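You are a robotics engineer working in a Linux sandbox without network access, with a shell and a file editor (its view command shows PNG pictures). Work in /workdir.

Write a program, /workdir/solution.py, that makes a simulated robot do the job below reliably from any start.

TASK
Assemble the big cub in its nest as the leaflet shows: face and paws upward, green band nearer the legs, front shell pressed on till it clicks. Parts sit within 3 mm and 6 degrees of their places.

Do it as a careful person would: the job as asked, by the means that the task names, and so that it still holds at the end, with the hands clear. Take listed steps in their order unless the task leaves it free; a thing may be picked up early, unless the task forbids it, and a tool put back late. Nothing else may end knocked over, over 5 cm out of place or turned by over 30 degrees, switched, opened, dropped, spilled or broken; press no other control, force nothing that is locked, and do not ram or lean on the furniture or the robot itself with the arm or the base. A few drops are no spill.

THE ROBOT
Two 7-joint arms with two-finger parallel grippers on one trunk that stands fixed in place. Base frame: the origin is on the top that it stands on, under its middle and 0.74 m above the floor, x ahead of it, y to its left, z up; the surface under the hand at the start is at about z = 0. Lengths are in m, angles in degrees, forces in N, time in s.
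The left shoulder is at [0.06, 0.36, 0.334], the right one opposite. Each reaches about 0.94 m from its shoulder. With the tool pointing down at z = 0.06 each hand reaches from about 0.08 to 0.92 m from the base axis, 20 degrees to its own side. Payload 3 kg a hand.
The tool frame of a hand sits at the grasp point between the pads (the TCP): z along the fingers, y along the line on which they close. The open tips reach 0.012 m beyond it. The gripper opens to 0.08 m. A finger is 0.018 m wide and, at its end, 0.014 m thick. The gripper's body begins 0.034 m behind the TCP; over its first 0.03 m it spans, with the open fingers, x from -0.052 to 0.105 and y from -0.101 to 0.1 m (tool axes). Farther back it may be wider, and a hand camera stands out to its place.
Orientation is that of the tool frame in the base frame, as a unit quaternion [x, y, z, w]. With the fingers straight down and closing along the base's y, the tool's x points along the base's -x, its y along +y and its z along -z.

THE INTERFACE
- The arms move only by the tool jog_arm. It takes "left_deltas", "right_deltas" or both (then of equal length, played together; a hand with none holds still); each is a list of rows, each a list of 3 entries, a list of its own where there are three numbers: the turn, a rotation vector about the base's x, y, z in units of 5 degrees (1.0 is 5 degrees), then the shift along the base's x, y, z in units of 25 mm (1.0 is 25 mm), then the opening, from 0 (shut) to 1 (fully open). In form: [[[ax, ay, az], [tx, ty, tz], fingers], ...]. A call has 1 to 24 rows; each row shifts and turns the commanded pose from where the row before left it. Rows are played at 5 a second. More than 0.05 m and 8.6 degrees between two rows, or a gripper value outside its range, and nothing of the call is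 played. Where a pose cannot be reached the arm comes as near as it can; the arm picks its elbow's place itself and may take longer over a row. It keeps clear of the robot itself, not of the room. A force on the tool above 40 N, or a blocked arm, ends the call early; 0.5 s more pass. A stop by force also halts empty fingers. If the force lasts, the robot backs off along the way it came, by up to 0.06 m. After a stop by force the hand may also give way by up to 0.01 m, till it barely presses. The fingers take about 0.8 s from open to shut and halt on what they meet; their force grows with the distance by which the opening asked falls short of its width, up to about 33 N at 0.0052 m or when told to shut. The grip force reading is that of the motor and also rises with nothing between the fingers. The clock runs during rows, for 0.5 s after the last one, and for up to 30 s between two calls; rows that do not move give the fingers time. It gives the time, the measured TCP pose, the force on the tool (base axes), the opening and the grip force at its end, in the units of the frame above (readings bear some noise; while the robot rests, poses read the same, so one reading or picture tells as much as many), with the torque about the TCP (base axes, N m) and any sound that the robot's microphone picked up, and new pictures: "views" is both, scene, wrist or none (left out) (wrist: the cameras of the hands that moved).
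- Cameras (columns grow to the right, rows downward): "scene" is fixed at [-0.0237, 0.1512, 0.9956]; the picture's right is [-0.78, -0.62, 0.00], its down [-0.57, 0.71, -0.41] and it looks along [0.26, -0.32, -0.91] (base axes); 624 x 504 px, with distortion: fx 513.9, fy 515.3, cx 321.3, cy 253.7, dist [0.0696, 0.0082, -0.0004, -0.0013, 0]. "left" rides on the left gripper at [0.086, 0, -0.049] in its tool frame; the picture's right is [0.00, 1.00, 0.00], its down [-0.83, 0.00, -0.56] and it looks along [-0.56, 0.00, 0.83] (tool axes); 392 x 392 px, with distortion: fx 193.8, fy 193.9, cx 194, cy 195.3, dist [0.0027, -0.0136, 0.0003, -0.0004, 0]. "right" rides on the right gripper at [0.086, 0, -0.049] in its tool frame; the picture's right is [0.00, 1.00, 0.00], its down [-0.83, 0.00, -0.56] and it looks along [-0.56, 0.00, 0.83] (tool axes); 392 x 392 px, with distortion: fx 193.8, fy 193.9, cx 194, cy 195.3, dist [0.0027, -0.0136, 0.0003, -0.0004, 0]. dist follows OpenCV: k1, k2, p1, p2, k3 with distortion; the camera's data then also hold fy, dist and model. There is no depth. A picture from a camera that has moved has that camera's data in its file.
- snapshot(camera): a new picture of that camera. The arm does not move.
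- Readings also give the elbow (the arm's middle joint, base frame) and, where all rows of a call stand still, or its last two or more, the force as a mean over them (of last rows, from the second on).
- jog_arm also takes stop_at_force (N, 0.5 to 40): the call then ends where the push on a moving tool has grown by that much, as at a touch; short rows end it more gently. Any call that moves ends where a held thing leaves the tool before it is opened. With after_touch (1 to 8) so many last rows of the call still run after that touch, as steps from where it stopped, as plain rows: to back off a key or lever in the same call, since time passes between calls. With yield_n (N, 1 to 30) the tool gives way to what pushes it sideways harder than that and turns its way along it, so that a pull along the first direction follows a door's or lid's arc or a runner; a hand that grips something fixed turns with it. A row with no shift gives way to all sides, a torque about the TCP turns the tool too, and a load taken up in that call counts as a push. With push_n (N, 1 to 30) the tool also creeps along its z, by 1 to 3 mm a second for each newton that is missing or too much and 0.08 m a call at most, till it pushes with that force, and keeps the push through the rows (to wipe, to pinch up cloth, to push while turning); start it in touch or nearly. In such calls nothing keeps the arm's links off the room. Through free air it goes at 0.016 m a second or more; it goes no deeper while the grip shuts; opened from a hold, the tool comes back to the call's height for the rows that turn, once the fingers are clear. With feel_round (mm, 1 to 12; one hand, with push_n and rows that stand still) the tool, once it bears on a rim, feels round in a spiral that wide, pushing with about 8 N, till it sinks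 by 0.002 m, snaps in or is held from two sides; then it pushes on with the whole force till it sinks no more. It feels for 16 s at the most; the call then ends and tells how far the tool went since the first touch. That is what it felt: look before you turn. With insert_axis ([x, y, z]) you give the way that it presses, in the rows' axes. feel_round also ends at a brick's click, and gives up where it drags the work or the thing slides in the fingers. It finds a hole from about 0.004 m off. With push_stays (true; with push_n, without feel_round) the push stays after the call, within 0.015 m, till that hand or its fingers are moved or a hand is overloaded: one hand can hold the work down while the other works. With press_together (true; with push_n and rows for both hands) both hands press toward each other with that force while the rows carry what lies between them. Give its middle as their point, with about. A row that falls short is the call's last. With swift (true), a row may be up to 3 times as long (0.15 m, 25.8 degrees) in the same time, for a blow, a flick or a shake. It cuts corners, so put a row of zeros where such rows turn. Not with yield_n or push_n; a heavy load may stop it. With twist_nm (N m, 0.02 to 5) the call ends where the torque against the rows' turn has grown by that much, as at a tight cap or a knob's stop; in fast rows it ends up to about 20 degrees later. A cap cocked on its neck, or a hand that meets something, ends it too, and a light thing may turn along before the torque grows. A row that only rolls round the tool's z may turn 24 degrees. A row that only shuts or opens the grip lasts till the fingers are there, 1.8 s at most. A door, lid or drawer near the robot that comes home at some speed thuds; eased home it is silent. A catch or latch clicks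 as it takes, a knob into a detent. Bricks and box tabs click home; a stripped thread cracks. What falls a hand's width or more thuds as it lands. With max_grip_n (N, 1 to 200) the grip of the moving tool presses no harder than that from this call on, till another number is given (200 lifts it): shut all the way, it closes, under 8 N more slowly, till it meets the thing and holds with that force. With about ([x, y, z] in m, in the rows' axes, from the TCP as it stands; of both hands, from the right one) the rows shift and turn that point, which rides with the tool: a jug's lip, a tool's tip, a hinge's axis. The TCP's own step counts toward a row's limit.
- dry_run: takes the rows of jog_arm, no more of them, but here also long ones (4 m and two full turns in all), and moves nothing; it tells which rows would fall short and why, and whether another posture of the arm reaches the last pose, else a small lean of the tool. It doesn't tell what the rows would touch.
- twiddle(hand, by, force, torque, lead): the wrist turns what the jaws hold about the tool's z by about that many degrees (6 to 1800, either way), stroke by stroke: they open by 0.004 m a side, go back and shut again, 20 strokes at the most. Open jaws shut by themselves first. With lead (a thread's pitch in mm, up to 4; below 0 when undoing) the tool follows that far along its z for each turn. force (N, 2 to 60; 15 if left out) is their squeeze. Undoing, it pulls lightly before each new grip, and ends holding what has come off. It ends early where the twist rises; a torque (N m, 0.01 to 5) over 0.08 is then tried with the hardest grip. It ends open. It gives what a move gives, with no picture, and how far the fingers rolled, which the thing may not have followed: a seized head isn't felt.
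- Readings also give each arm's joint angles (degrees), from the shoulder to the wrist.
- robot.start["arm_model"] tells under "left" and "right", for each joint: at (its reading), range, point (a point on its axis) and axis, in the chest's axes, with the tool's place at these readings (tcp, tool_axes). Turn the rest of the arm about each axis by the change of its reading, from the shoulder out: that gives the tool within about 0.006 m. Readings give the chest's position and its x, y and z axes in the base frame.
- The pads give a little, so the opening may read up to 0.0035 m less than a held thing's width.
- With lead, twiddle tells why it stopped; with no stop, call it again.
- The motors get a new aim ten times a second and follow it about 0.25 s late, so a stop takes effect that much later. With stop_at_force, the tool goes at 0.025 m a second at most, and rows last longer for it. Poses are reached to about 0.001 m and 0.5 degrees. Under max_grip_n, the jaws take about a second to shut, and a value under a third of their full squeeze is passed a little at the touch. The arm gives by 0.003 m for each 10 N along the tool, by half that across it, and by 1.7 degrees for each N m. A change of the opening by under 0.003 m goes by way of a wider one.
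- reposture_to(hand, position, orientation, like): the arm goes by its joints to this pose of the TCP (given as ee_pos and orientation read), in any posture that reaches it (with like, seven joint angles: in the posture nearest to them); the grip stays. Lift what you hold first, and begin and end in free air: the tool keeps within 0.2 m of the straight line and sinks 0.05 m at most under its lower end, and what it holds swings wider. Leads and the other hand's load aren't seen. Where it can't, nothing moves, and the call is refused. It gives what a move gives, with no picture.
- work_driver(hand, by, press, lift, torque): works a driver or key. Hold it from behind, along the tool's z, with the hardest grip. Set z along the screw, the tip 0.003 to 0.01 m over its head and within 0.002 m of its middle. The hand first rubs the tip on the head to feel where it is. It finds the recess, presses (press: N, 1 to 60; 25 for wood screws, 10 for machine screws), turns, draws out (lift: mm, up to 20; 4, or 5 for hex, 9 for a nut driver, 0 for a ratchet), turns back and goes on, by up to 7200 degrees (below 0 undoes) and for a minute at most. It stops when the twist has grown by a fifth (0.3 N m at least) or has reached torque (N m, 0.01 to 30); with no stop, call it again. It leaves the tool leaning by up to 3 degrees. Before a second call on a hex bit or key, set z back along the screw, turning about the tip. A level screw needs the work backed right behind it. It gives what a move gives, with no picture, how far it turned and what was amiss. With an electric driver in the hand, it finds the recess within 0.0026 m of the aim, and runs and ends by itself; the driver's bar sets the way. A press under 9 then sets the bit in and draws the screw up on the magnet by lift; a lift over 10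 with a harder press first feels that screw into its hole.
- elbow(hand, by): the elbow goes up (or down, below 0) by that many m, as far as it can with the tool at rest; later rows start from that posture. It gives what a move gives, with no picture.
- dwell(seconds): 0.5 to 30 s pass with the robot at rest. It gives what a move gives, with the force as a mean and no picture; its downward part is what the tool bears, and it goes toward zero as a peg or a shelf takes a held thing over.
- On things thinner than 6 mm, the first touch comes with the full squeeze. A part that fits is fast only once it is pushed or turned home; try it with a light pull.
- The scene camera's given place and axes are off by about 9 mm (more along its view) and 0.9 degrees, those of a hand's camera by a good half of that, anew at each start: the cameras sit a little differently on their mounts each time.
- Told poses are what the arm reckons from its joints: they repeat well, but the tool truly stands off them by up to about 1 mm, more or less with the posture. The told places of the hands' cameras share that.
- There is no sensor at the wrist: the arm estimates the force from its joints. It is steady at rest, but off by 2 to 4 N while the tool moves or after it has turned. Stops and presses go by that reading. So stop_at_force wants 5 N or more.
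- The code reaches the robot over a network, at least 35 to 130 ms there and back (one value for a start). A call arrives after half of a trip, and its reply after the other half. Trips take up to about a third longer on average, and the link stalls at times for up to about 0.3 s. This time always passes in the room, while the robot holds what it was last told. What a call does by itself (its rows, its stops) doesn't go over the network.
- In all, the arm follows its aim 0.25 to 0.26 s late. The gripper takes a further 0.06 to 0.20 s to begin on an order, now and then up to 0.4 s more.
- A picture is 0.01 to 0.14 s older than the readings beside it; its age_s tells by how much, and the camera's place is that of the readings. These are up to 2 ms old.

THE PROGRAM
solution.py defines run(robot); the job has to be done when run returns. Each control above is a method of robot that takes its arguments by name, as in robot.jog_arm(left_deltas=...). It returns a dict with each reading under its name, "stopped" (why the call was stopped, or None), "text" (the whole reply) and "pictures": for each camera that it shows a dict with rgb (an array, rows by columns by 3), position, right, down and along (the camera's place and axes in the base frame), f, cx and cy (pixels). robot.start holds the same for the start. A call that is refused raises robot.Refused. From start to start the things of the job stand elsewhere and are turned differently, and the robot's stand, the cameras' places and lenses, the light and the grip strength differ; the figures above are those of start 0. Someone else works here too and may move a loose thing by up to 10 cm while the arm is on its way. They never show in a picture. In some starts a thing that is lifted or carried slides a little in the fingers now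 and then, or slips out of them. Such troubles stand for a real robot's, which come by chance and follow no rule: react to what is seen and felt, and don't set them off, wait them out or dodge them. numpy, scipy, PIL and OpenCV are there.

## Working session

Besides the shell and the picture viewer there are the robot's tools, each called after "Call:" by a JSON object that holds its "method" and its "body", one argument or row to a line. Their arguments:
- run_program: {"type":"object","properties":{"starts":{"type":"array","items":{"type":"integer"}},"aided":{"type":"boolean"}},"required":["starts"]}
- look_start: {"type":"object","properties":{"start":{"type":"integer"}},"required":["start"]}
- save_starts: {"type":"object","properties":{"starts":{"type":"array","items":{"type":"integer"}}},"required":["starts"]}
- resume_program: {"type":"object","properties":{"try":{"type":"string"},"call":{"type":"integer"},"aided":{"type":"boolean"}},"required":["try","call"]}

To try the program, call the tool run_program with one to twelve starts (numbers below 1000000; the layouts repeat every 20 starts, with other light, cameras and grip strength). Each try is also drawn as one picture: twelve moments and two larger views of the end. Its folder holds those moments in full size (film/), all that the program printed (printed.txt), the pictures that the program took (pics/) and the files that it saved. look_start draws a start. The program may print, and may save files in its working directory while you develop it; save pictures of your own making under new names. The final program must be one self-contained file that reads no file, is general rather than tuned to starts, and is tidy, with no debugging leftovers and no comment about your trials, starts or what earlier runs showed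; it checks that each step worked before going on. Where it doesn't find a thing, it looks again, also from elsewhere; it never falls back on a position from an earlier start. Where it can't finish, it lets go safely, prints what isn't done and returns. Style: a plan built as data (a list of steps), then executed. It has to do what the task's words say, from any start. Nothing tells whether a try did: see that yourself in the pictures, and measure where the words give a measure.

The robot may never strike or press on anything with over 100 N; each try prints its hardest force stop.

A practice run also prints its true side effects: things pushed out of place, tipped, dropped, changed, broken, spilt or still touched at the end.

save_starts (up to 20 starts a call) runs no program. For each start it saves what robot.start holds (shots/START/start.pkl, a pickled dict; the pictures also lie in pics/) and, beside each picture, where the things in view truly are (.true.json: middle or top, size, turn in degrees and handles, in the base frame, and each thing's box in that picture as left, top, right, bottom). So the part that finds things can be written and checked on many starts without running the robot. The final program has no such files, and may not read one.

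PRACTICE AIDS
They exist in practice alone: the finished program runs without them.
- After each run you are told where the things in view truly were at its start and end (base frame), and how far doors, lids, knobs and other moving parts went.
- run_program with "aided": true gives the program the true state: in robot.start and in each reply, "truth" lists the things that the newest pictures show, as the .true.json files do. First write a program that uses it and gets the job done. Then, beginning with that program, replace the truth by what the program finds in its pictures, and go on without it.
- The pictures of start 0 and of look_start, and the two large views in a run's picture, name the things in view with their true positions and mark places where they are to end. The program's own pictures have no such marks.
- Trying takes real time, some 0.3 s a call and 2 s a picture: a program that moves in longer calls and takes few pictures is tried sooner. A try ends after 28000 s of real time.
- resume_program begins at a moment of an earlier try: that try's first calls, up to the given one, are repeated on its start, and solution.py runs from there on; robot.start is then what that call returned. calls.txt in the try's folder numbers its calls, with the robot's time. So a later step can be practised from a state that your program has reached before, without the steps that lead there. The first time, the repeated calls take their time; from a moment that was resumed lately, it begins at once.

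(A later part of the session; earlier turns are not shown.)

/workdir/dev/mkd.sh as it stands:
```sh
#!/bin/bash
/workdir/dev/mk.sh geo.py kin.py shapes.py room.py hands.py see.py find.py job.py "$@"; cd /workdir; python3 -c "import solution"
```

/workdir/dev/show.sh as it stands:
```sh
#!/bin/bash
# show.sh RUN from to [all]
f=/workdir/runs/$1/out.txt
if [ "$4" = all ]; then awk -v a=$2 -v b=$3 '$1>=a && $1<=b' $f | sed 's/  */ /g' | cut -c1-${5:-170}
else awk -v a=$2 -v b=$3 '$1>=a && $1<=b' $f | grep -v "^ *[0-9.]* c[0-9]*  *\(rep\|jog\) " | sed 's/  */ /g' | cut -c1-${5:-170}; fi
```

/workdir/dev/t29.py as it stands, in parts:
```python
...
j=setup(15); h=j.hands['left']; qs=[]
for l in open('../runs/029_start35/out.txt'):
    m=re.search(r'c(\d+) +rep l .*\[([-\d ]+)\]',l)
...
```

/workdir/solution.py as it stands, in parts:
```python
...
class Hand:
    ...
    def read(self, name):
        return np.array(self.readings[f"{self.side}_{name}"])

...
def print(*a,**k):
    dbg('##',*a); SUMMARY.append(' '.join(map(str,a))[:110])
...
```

Call:
{"method": "run_program", "body": {
  "starts": [15,55,5,17,4,13],
  "aided": true
}}

```text
start 15: the program ran to its end; ended at 726 s after 422 calls; force stops 0; side effects: none; picture: runs/034_start15/film.png
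truly, at the start (base frame, m): back shell middle [0.112, 0.13, 0.014], turned -72.0 degrees; big cub arm middle [0.2, -0.213, 0.009], turned 172.0 degrees; big cub arm middle [0.0, -0.194, 0.009], turned 4.0 degrees; big cub leg middle [0.107, -0.171, 0.014], turned -170.0 degrees; big cub leg middle [0.246, -0.279, 0.014], turned 165.0 degrees; big cub head middle [0.007, 0.121, 0.018], turned -73.0 degrees; big cub leaflet middle [0.402, -0.082, 0.133], turned -85.0 degrees; top plate middle [0.195, -0.495, 0.007], turned -87.0 degrees
truly, at the end (base frame, m): back shell middle [0.14, -0.019, 0.024], turned -90.0 degrees; big cub arm middle [0.157, 0.014, 0.027], turned -22.0 degrees; big cub arm middle [0.156, -0.052, 0.027], turned -161.0 degrees; big cub leg middle [0.106, 0.001, 0.032], turned 60.0 degrees; big cub leg middle [0.106, -0.039, 0.032], turned 120.0 degrees; big cub head middle [0.185, -0.019, 0.036], turned -90.0 degrees; front shell middle [0.14, -0.019, 0.039], turned -90.0 degrees
set aside leg 0 | the fingers met something on their way to the arm | found no clear route for the right arm | cannot see how the head sits in the fingers | set aside head 0 | the cub is assembled | yaws 1 -0 -2 -1 -1 1 1 cpu 222

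start 55: the program ran to its end; ended at 594 s after 407 calls; force stops 0; side effects: none; picture: runs/034_start55/film.png
truly, at the start (base frame, m): back shell middle [0.112, 0.13, 0.014], turned -72.0 degrees; big cub arm middle [0.2, -0.213, 0.009], turned 172.0 degrees; big cub arm middle [0.0, -0.194, 0.009], turned 4.0 degrees; big cub leg middle [0.107, -0.171, 0.014], turned -170.0 degrees; big cub leg middle [0.246, -0.279, 0.014], turned 165.0 degrees; big cub head middle [0.007, 0.121, 0.018], turned -73.0 degrees; front shell middle [0.214, 0.148, 0.009], turned -20.0 degrees; big cub leaflet middle [0.402, -0.082, 0.133], turned -85.0 degrees; top plate middle [0.195, -0.495, 0.007], turned -87.0 degrees; trial mould leaflet middle [0.389, -0.72, 0.133], turned -90.0 degrees
truly, at the end (base frame, m): back shell middle [0.141, -0.02, 0.024], turned -89.0 degrees; big cub arm middle [0.157, 0.013, 0.027], turned -22.0 degrees; big cub arm middle [0.157, -0.053, 0.027], turned -160.0 degrees; big cub leg middle [0.106, 0.0, 0.032], turned 59.0 degrees; big cub leg middle [0.106, -0.04, 0.032], turned 119.0 degrees; big cub head middle [0.186, -0.019, 0.036], turned -90.0 degrees; front shell middle [0.141, -0.02, 0.039], turned -89.0 degrees
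the back shell is not as it was last seen | set aside leg 0 | the fingers met something on their way to the arm | the cub is assembled | yaws 0 1 -0 -1 -1 0 0 cpu 137

start 5: the program ran to its end; ended at 759 s after 446 calls; force stops 0; side effects: none; picture: runs/034_start5/film.png
truly, at the start (base frame, m): back shell middle [0.125, 0.179, 0.014], turned -89.0 degrees; big cub arm middle [0.087, -0.032, 0.009], turned 15.0 degrees; big cub leg middle [0.335, -0.112, 0.014], turned -135.0 degrees; big cub leg middle [0.376, -0.179, 0.014], turned -129.0 degrees; big cub head middle [0.201, 0.375, 0.018], turned 63.0 degrees; front shell middle [0.331, 0.187, 0.009], turned -96.0 degrees; big cub leaflet middle [0.507, 0.123, 0.133], turned -96.0 degrees; trial mould leaflet middle [0.489, -0.67, 0.133], turned -90.0 degrees
truly, at the end (base frame, m): back shell middle [0.241, 0.03, 0.024], turned -89.0 degrees; big cub arm middle [0.257, 0.064, 0.027], turned -19.0 degrees; big cub arm middle [0.257, -0.003, 0.027], turned -160.0 degrees; big cub leg middle [0.206, 0.01, 0.032], turned 121.0 degrees; big cub leg middle [0.206, 0.051, 0.032], turned 60.0 degrees; big cub head middle [0.286, 0.03, 0.036], turned -90.0 degrees; front shell middle [0.241, 0.03, 0.039], turned -89.0 degrees
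the back shell is not as it was last seen | found no clear route for the right arm | found no clear route for the right arm | the left arm was stopped on its route | the left arm was stopped on its route | the leg is not in the fingers | the fingers met something on their way to the arm | set aside arm 2 | set aside head 0 | the left arm is turned by -4.2 degrees | the head is turned by -3.5 degrees | the cub is assembled | yaws 0 2 1 2 -0 1 0 cpu 232

start 17: the program ran to its end; ended at 604 s after 328 calls; force stops 0; side effects: none; picture: runs/034_start17/film.png
truly, at the start (base frame, m): back shell middle [0.246, 0.207, 0.014], turned -62.0 degrees; big cub arm middle [0.125, 0.019, 0.009], turned 20.0 degrees; big cub arm middle [0.183, -0.24, 0.009], turned 159.0 degrees; big cub leg middle [0.275, -0.085, 0.014], turned -117.0 degrees; big cub leg middle [0.329, -0.183, 0.014], turned -79.0 degrees; big cub head middle [0.092, 0.224, 0.018], turned -99.0 degrees; front shell middle [0.339, 0.163, 0.009], turned -53.0 degrees; big cub leaflet middle [0.528, -0.046, 0.133], turned -100.0 degrees
truly, at the end (base frame, m): back shell middle [0.24, 0.03, 0.024], turned -90.0 degrees; big cub arm middle [0.257, -0.004, 0.027], turned -158.0 degrees; big cub arm middle [0.257, 0.063, 0.027], turned -22.0 degrees; big cub leg middle [0.206, 0.05, 0.032], turned 60.0 degrees; big cub leg middle [0.206, 0.009, 0.032], turned 121.0 degrees; big cub head middle [0.285, 0.029, 0.036], turned -93.0 degrees; front shell middle [0.24, 0.03, 0.039], turned -90.0 degrees
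set aside arm 1 | set aside head 0 | the left leg is turned by 7.0 degrees | the cub is assembled | yaws -0 0 1 -2 2 -2 -0 cpu 207

start 4: the program ran to its end; ended at 606 s after 339 calls; force stops 0; side effects: none; picture: runs/034_start4/film.png
truly, at the start (base frame, m): back shell middle [0.153, 0.162, 0.014], turned -81.0 degrees; big cub arm middle [0.152, -0.167, 0.009], turned 26.0 degrees; big cub arm middle [0.318, -0.062, 0.009], turned 67.0 degrees; big cub leg middle [0.308, -0.125, 0.014], turned 65.0 degrees; big cub leg middle [0.238, -0.125, 0.014], turned -89.0 degrees; big cub head middle [0.111, 0.012, 0.018], turned 156.0 degrees; front shell middle [0.319, 0.201, 0.009], turned -114.0 degrees; big cub leaflet middle [0.487, 0.09, 0.133], turned -91.0 degrees
truly, at the end (base frame, m): back shell middle [0.24, 0.03, 0.024], turned -92.0 degrees; big cub arm middle [0.257, 0.063, 0.027], turned -21.0 degrees; big cub arm middle [0.255, -0.004, 0.027], turned -162.0 degrees; big cub leg middle [0.205, 0.01, 0.032], turned 120.0 degrees; big cub leg middle [0.206, 0.051, 0.032], turned 59.0 degrees; big cub head middle [0.286, 0.029, 0.036], turned -90.0 degrees; front shell middle [0.24, 0.03, 0.039], turned -92.0 degrees
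set aside arm 2 | set aside head 1 | the right leg is turned by -5.2 degrees | the head is turned by 5.6 degrees | the cub is assembled | yaws -2 -1 -1 -1 -2 0 -2 cpu 197

start 13: the program ran to its end; ended at 610 s after 356 calls; force stops 0; side effects: none; picture: runs/034_start13/film.png
truly, at the start (base frame, m): back shell middle [0.124, 0.198, 0.014], turned -49.0 degrees; big cub arm middle [0.258, -0.236, 0.009], turned 74.0 degrees; big cub arm middle [0.359, -0.112, 0.009], turned 59.0 degrees; big cub leg middle [0.341, -0.056, 0.014], turned 105.0 degrees; big cub leg middle [0.192, -0.119, 0.014], turned -19.0 degrees; big cub head middle [0.108, 0.029, 0.018], turned -70.0 degrees; front shell middle [0.313, 0.243, 0.009], turned -28.0 degrees; big cub leaflet middle [0.525, -0.004, 0.133], turned -97.0 degrees; top plate middle [0.295, -0.395, 0.007], turned -87.0 degrees
truly, at the end (base frame, m): back shell middle [0.24, 0.081, 0.024], turned -90.0 degrees; big cub arm middle [0.256, 0.048, 0.027], turned -160.0 degrees; big cub arm middle [0.256, 0.114, 0.027], turned -21.0 degrees; big cub leg middle [0.205, 0.101, 0.032], turned 59.0 degrees; big cub leg middle [0.205, 0.061, 0.032], turned 121.0 degrees; big cub head middle [0.285, 0.081, 0.036], turned -90.0 degrees; front shell middle [0.24, 0.081, 0.039], turned -90.0 degrees
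the left arm was stopped on its route | the arm is not as it was last seen | set aside head 0 | the right arm is turned by 3.4 degrees | the cub is assembled | yaws -0 -1 -0 -0 0 -0 -0 cpu 174
```

```bash
cd /workdir/dev; grep -n "choose\|##\|REFUSED" ../runs/034_start5/out.txt | sed 's/  */ /g'| cut -c1-170; echo; grep -n "##\|REFUSED" ../runs/034_start13/out.txt ../runs/034_start15/out.txt | sed 's/  */ /g;s/..\/runs\///'| cut -c1-170
```

```text
49: 65.0 c46 === choose back shell [125.2 178.3 0. ] [0.7 0. 0. ] ('right', 'back shell', -2, 0, 0, 30) 83 0.0638 
59: 86.7 c54 ## the back shell is not as it was last seen
60: 86.7 c54 === choose back shell [ 37.7 162.1 0. ] [-1.1 0. 0. ] ('right', 'back shell', 0, 90, 0, 0) 121 0.0717 
62: 90.3 c55 ## found no clear route for the right arm
63: 90.3 c55 === choose back shell [ 37.7 162.1 0. ] [-1.1 0. 0. ] ('right', 'back shell', 0, 90, 0, -10) 161 0.0717 
65: 100.1 c56 ## found no clear route for the right arm
66: 100.1 c56 === choose back shell [ 37.7 162.1 0. ] [-1.1 0. 0. ] ('left', 'back shell', 0, 90, 0, 0) 153 0.0717 
77: 131.8 c66 ## the left arm was stopped on its route
78: 131.8 c66 === choose back shell [ 37.7 162.1 0. ] [-1.1 0. 0. ] ('left', 'back shell', 0, 90, 180, 20) 172 0.0717 
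88: 151.6 c76 REFUSED left [-46, 37, 108, 153, -45, 63, 67] [-16, 54, 80, 170, -73, 64, 51] [0, -56, 0, 139, 0, 97, 0]
108: 166.5 c95 ## the left arm was stopped on its route
109: 166.5 c95 === choose back shell [ 37.7 162.1 0. ] [-1.1 0. 0. ] ('right', 'back shell', 0, 90, 180, 20) 158 0.0717 
136: 198.9 c116 REFUSED right [60, -6, -2, 155, -14, 12, -198] [37, 20, 17, 158, -26, -14, -191] [0, -57, 0, 139, 0, 97, 0]
186: 236.0 c151 === choose left leg [ 358.9 -165.3 0. ] [-40.3 0. 0. ] ('right', 'leg', 30, 0, 0, 0) 11 0.0337 
200: 256.8 c161 ## the leg is not in the fingers
212: 269.2 c170 === choose left leg [ 357. -169. 0.] [-32.9 0. 0. ] ('left', 'leg', 30, 0, 0, 0) 11 0.0337 
295: 321.4 c201 === choose right leg [320.6 -97.2 -0. ] [-45. 0. 0.] ('left', 'leg', 30, 0, 0, -10) 23 0.0337 
362: 366.3 c229 === choose left arm [ 92.4 -51.5 -0. ] [104.2 0. 0. ] ('left', 'arm', 25, 0, 180, 40) 410 0.0308 
373: 388.2 c237 ## the fingers met something on their way to the arm
375: 389.8 c238 === choose left arm [ 93.3 -51.8 0. ] [104.8 0. 0. ] ('left', 'arm', 25, 0, 180, 40) 274 0.0308 
456: 435.2 c267 === choose right arm [ 236.2 -258.9 -0. ] [126.9 0. 0. ] ('left', 'arm', 30, -20, 0, 20) 100 0.0355 ASIDE
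470: 457.7 c277 ## set aside arm 2
492: 484.0 c293 === choose right arm [ 260.9 -236.4 0. ] [113.2 0. 0. ] ('left', 'arm', 30, 0, 0, 0) 4 0.0308 
604: 540.3 c322 === choose head [224.8 362.7 0. ] [153.5 0. 0. ] ('left', 'head', 33, 0, 180, 50) 147 0.0612 ASIDE
619: 559.6 c333 ## set aside head 0
642: 587.3 c349 === choose head [311.9 254.4 0. ] [153. 0. 0.] ('right', 'head', 33, 0, 0, 0) 7 0.0612 
782: 662.2 c385 === choose front shell [330.2 188.3 0. ] [-6.5 0. 0. ] ('right', 'front shell', -3, 0, 0, 0) 2 0.0637 
844: 707.4 c416 ## the left arm is turned by -4.2 degrees
871: 729.6 c429 ## the head is turned by -3.5 degrees
902: 759.4 c446 ## the cub is assembled

034_start13/out.txt:294: 220.6 c127 ## the left arm was stopped on its route
034_start13/out.txt:407: 330.5 c188 ## the arm is not as it was last seen
034_start13/out.txt:575: 447.4 c262 ## set aside head 0
034_start13/out.txt:716: 531.0 c306 ## the right arm is turned by 3.4 degrees
034_start13/out.txt:811: 610.4 c356 ## the cub is assembled
034_start15/out.txt:245: 226.1 c137 ## set aside leg 0
034_start15/out.txt:465: 389.9 c227 REFUSED left [21, 12, 62, 145, -20, 31, -90] [43, 22, 44, 137, -35, 24, -21] [1, -56, 0, 139, 0, 97, 0]
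034_start15/out.txt:481: 402.4 c243 REFUSED left [42, 22, 45, 137, -36, 25, -21] [66, 32, 25, 129, -49, 17, 48] [1, -56, 0, 139, 0, 97, 0]
034_start15/out.txt:502: 420.5 c261 ## the fingers met something on their way to the arm
034_start15/out.txt:510: 433.3 c267 ## found no clear route for the right arm
034_start15/out.txt:545: 461.3 c281 REFUSED left [78, 30, 10, 129, -78, 5, 76] [70, 27, 14, 131, -47, 16, 3] [1, -57, 0, 139, 0, 97, 0]
034_start15/out.txt:688: 542.2 c331 ## cannot see how the head sits in the fingers
034_start15/out.txt:690: 549.0 c332 ## set aside head 0
034_start15/out.txt:908: 726.4 c422 ## the cub is assembled
```

```bash
cd /workdir/dev; bash show.sh 034_start5 100 167 all 260 | grep "rep \|##\|REFUSED" | cut -c1-250; echo; bash show.sh 034_start13 212 221 all 330 | grep "rep \|jog \|##" | tail -4; echo; bash show.sh 034_start15 525 543 | grep "look\|grasp\|m 0" | awk 'NR<8 || /look|grasp/' | cut -c1-150
```

```text
 100.1 c56 ## found no clear route for the right arm
 113.0 c57 rep r travel [381.6 -37.3 352.6] [ 9.9 13.8 12.5] F [-0.3 0.9 1.1] op 0.0714 [ 35 -13 4 130 19 71 22] 
 115.1 c58 rep r travel [ 300.1 -360.4 500.6] [0.1 0.1 0. ] F [0.2 0.3 1. ] op 0.0714 [ 0 -56 0 139 0 97 0] 
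 122.0 c60 rep l travel [402.7 161.1 402.8] [ -4.4 -5.4 -20.8] F [ 0.3 2.4 -0.3] op 0.072 [ -5 -40 23 145 37 68 -4] 
 123.7 c61 rep l travel [427.7 67.7 276.6] [ 13.6 -2. -36.9] F [-1.5 2.7 1.6] op 0.072 [ -8 -22 44 151 75 37 -9] 
 125.3 c62 rep l travel [348. 90.3 146.1] [ 41.3 5.5 -28.8] F [-2.2 4.2 0.7] op 0.072 [-13 -6 67 156 114 8 -14] 
 126.9 c63 rep l travel [159.2 179.6 105.1] [62.9 -0.1 -0.3] F [-3.6 5.3 2. ] op 0.072 [-20 10 93 162 148 -21 -15] 
 128.6 c64 rep l travel [114. 165.6 86.2] [71.4 -0.1 1.5] F [-4.2 4.6 1.7] op 0.072 [ 12 12 73 162 146 -18 8] 
 130.2 c65 rep l travel [ 73.3 162.1 70.7] [80.1 -0.4 1.4] F [-5. 4.4 1.8] op 0.072 [ 42 11 54 162 147 -14 28] 
 131.8 c66 rep l travel [ 47.5 161.7 60.9] [86.5 -0.6 0.5] F [-3.6 4.8 2. ] op 0.072 [ 64 11 43 163 142 -11 50] stopped (left hand): the arm was blocked (arm near the robot's body); the commanded pose is now the measured one 
 131.8 c66 ## the left arm was stopped on its route
 139.4 c68 rep l travel [ 48.2 161.3 100.8] [86.5 -0.7 0.6] F [-4.7 5.9 2.8] op 0.072 [ 21 6 78 161 162 -19 22] 
 141.1 c69 rep l travel [174.3 -30.7 191.6] [ 56.3 33.3 -23.1] F [-2.7 7.4 -0.5] op 0.072 [ 20 -24 64 160 120 22 39] 
 142.9 c70 rep l travel [142.5 -32.3 315.7] [ 27.9 25.2 -22.9] F [-1.7 4.4 -1.3] op 0.072 [ 20 -56 49 160 78 63 55] 
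 144.7 c71 rep l travel [ 93.2 144.1 371.3] [38.6 -0. -0.3] F [-1.8 2.9 1.1] op 0.072 [ 18 -90 36 158 38 107 70] 
 146.5 c72 rep l travel [229.2 171.9 253.8] [ 43.9 -22.9 35.9] F [-2.2 2.5 1.5] op 0.072 [-13 -52 69 150 19 92 75] 
 148.2 c73 rep l travel [255.8 120.6 164.7] [24.4 -6.9 44.3] F [-0.6 -0.4 1.6] op 0.072 [-43 -18 101 143 3 77 77] 
 150.1 c74 rep l travel [308.3 -25.8 330.4] [12.7 0. -0.3] F [-0.4 1. 0.7] op 0.072 [-72 23 133 135 -19 62 85] 
 151.6 c75 rep l travel [219.2 41.6 186.4] [-32.1 6.3 9.4] F [ 2.2 -0.9 -2.4] op 0.072 [-46 37 108 153 -45 63 67] 
 151.6 c76 REFUSED left [-46, 37, 108, 153, -45, 63, 67] [-16, 54, 80, 170, -73, 64, 51] [0, -56, 0, 139, 0, 97, 0]
 166.5 c95 ## the left arm was stopped on its route

 216.2 c124 jog l grip [ 194.5 -109.3 15.1] [70.9 -0.1 -0.2] F [-1.3 -2.2 -0.5] op 0.0187 
 218.0 c125 jog l fetch [ 194.8 -109.2 49.5] [70.9 -0.1 -0.2] F [ 0.4 -1.3 0.6] op 0.0187 
 220.6 c127 rep l travel [191.5 -65.3 72. ] [104.8 0. -0.3] F [-0.8 0. -0.1] op 0.0 [ 42 17 27 146 -24 20 -165] stopped (left hand): the held thing left the tool; the commanded pose is now the measured one 
 220.6 c127 ## the left arm was stopped on its route

 529.0 c321 look 58 fetch/grip right
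 529.0 c321 fit grip head [-17.8 112.7 -0.6] [17.1 -0.3 0.1] moved [-0.1 0.2 -0.6] [-0. -0.3 0.1] m 0.86 seen 547
 534.3 c325 look 59 fit/fetch right
 534.3 c325 fit gauge head [-17.7 113.3 34.4] [17. -0.3 0.4] moved [-0.4 0.3 -0.5] [-0.2 0.1 0.4] m 0.86 seen 419
 534.3 c325 grasp [35.6 0. 22.7] [-0.1 30.2 -0.6] part [-17.7 113.3 34.4] [17. -0.3 0.4]
 542.2 c331 look 60 deliver/line_up right
 542.2 c331 fit gauge head [159.6 -21. 44.3] [-0.2 0. -0.2] moved [-0.2 -0.1 0.2] [ 0.1 0.3 -0.2] m 0.18 seen 270
 542.2 c331 grasp [35.6 0. 22.7] [-0.1 30.2 -0.6] part [159.8 -20.9 44.2] [-0.3 -0.3 -0.1]
```

```bash
cd /workdir/dev; python3 view.py 034_start15 59 60 60w; bash show.sh 034_start15 542 543 | grep "m 0" | cut -c1-150 | head -16
```

```text
 542.2 c331 fit gauge head [159.6 -21. 44.3] [-0.2 0. -0.2] moved [-0.2 -0.1 0.2] [ 0.1 0.3 -0.2] m 0.18 seen 270
 542.2 c331 fit gauge head [159.3 -21.4 44.8] [-0.9 -0.1 -2.8] moved [-0.4 -0.5 0.6] [-0.7 0.2 -2.8] m 0.19 seen 267
 542.2 c331 fit gauge head [159.7 -23.6 44.6] [ 5.2 -0.5 1.5] moved [-0. -2.7 0.4] [ 5.5 -0.2 1.6] m 0.18 seen 281
 542.2 c331 fit gauge head [159.4 -18. 44.9] [-6.7 0.1 -2. ] moved [-0.4 2.9 0.7] [-6.5 0.4 -2. ] m 0.16 seen 278
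 542.2 c331 fit gauge head [158.8 -21.5 45.5] [-1. 0.1 -2.9] moved [-0.9 -0.6 1.3] [-0.7 0.3 -2.8] m 0.19 seen 259
 542.2 c331 fit gauge head [156.9 -20.5 50.6] [-0.7 7.2 0.4] moved [-2.9 0.4 6.4] [-0.5 7.5 0.4] m 0.17 seen 274
 542.2 c331 fit gauge head [159.6 -21.2 42.5] [ 0.5 -5.9 0.9] moved [-0.2 -0.3 -1.7] [ 0.8 -5.6 1. ] m 0.18 seen 270
 542.2 c331 fit gauge head [160. -26.3 44.6] [10.3 0. 1.9] moved [ 0.2 -5.4 0.5] [10.6 0.3 2. ] m 0.11 seen 300
 542.2 c331 fit gauge head [159.4 -15. 46. ] [-11. 0.1 -0.2] moved [-0.4 6. 1.8] [-10.7 0.4 -0.2] m 0.22 seen 296
 542.2 c331 fit gauge head [158.9 -21. 49.4] [-0.9 0.2 -0.9] moved [-0.8 -0.1 5.3] [-0.6 0.5 -0.8] m 0.13 seen 261
 542.2 c331 fit gauge head [163.2 -20.5 45.2] [-0.7 2.1 1.1] moved [3.4 0.4 1. ] [-0.4 2.4 1.2] m 0.17 seen 263
 542.2 c331 fit gauge head [157.5 -18.8 42.1] [-2.3 -0.5 2.7] moved [-2.3 2.1 -2. ] [-2.1 -0.2 2.8] m 0.25 seen 270
 542.2 c331 fit gauge head [163.7 -21.2 38.5] [ 0.4 -1.4 0.3] moved [ 3.9 -0.3 -5.7] [ 0.7 -1.1 0.3] m 0.27 seen 257
 542.2 c331 fit gauge head [158. -19.3 36.5] [-2.4 -1.2 0.7] moved [-1.8 1.6 -7.6] [-2.2 -0.9 0.7] m 0.30 seen 257
 542.2 c331 fit gauge head [157.8 -21.2 42.4] [0.2 0.2 0.6] moved [-2. -0.3 -1.8] [0.5 0.4 0.6] m 0.24 seen 258
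```

View /tmp/v.png

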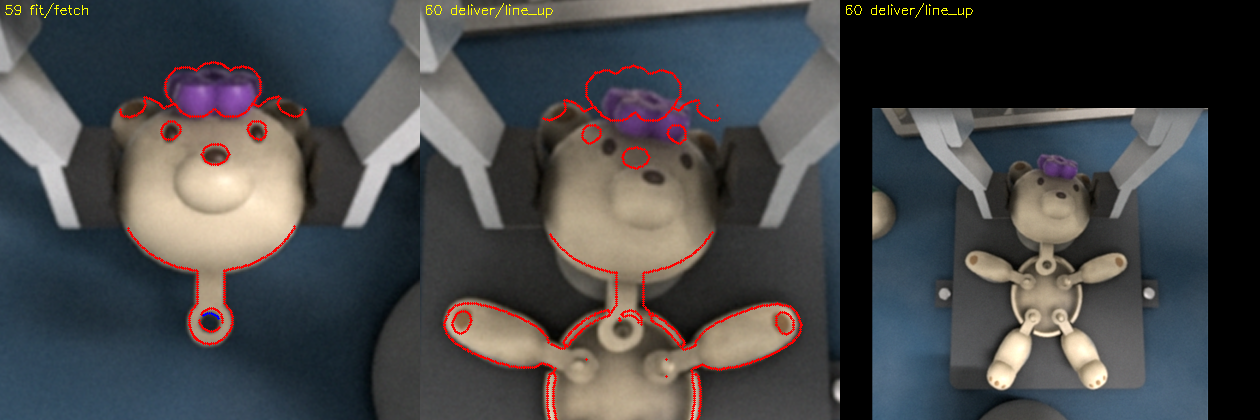

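```bash
cd /workdir/dev; cp job.py job_v6.py; cat mk.sh; ./mkd.sh; wc -l ../solution.py; python3 -m pyflakes ../solution.py 2>&1 | head; python3 - <<'E'
import re,ast
s=open('/workdir/solution.py').read()
t=ast.parse(s); names=set()
for n in ast.walk(t):
    if isinstance(n,(ast.FunctionDef,ast.ClassDef)): names.add(n.name)
    if isinstance(n,ast.Assign):
        for x in n.targets:
            for y in ast.walk(x):
                if isinstance(y,ast.Name): names.add(y.id)
                if isinstance(y,ast.Attribute): names.add(y.attr)
print('used once:',[n for n in names if len(re.findall(r'\b'+n+r'\b',s))<2])
for f in 'geo kin shapes room hands see find job'.split():
    for i,l in enumerate(open(f+'.py'),1):
        if len(l.rstrip())>120: print(f,i,len(l.rstrip()),l.rstrip())
E
```

```text
#!/bin/bash
# concatenate modules into solution.py
cd /workdir/dev; cat "$@" | grep -v -E '^from (geo|kin|shapes|see0|see|room|job|hands|find) import' > ../solution.py
1980 ../solution.py
python3.13: No module named pyflakes
used once: []
kin 115 121                 step = (jac @ np.linalg.solve(np.swapaxes(jac, 1, 2) @ jac + 2e-4 * np.eye(6), error[..., None]))[..., 0]
shapes 77 121         (2.6, SHELL_FLOOR), (2.6, POST_TOP - 2), (1.5, POST_TOP), (0, POST_TOP))], CREAM) for x, y, _ in POSTS.values()])
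shapes 81 124     (19.72, 43.23, 17.27, 9.87, 70), (-43.43, 25.29, 17.27, 11.35, 150), (68.38, 17.85, 7.86, 7.86, 0)) for side in (1, -1)]
shapes 88 150     pocket = [oval(0, 0, z, a, b, n=48) for z, a, b in ((NEST_TOP, 31, 27), (NEST_TOP - 2, 29.6, 25.6), (POCKET_FLOOR, 28, 24), (POCKET_FLOOR, 0, 0))]
room 23 124                            "other leaflet": (shift(edge - 0.02) @ turn("y", LEAFLET_LEAN), (0, -2, 0), (0.3, -0.36, 0.315)),
room 34 123             gaps = np.minimum.reduce([centres[..., 2] - floor] + [box_gap(apply(m, centres), *size) for m, *size in boxes])
room 66 121         lengths = (np.abs(nodes[:, None] - nodes) / ([1] * 6 + [2])).max(2) + 0.1 * np.abs(nodes[:, None] - nodes).sum(2)
room 84 121                                                            if len(line) > 9 else True) and (slack(line) >= allowed).all()
hands 165 121             stopped = any(self.glide(tool, step=0.02) or self.arm_slack(gap, self.posture, self.other.posture)[0] < -0.01
find 30 124         seen = apply(np.array([turn("z", yaw) for yaw in tries[:13, 2]]), points) + (tries[::13] * (1, 1, 0))[:, None, None]
find 93 122     """Finds the parts that rest on the table in a picture. Known are the shapes and poses of all else, the nest first."""
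find 108 122         self.bare = ((warm < -0.17) & (green < 0.1) & (paints == TABLE)) | (np.isin(paints, (PLATE, MARK)) & (part < 0.2))
find 184 124         """Lays a part's outline on the edges. Gives how much it explains (0 if it doesn't fit), if that is sure, and it."""
find 203 121         """How well a part explains the colours, the most it could, the share of it in view, and a factor for its paw."""
job 129 124         self.room.clouds = {part: apply(part.place, part.kind.shape.cloud) for part in [*self.loose, *self.fitted.values()]}
job 159 122         fit = best_fit(0.7, (Fit(look, whole, usual, spreads(mm, mm, mm * 0.7, 0.1, 0.1, 0.5), others, reach, nudge=nudge)
job 203 122                 if self.missing() and likely and len(studied) < 5 and cKDTree([*taken, (0, 0, 0)]).query(spot)[0] > 0.035:
job 477 121         """Looks, and shifts the held part at this height, till it is over its seat. Gives the aim that would seat it."""
job 576 122         """Puts the held part on a free patch of the table, as upright as it can, and handy for a seat if one is named."""
job 594 124         offers = [offer.varied(cost=offer.cost + extra) for offer, room, extra in zip(offers, gaps, extras) if room > 0.004]
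job 651 126         top, hand = self.fitted["front shell"].place @ shift(z=0.0172 + TIP), min(self.hands.values(), key=lambda h: h.parked)
```

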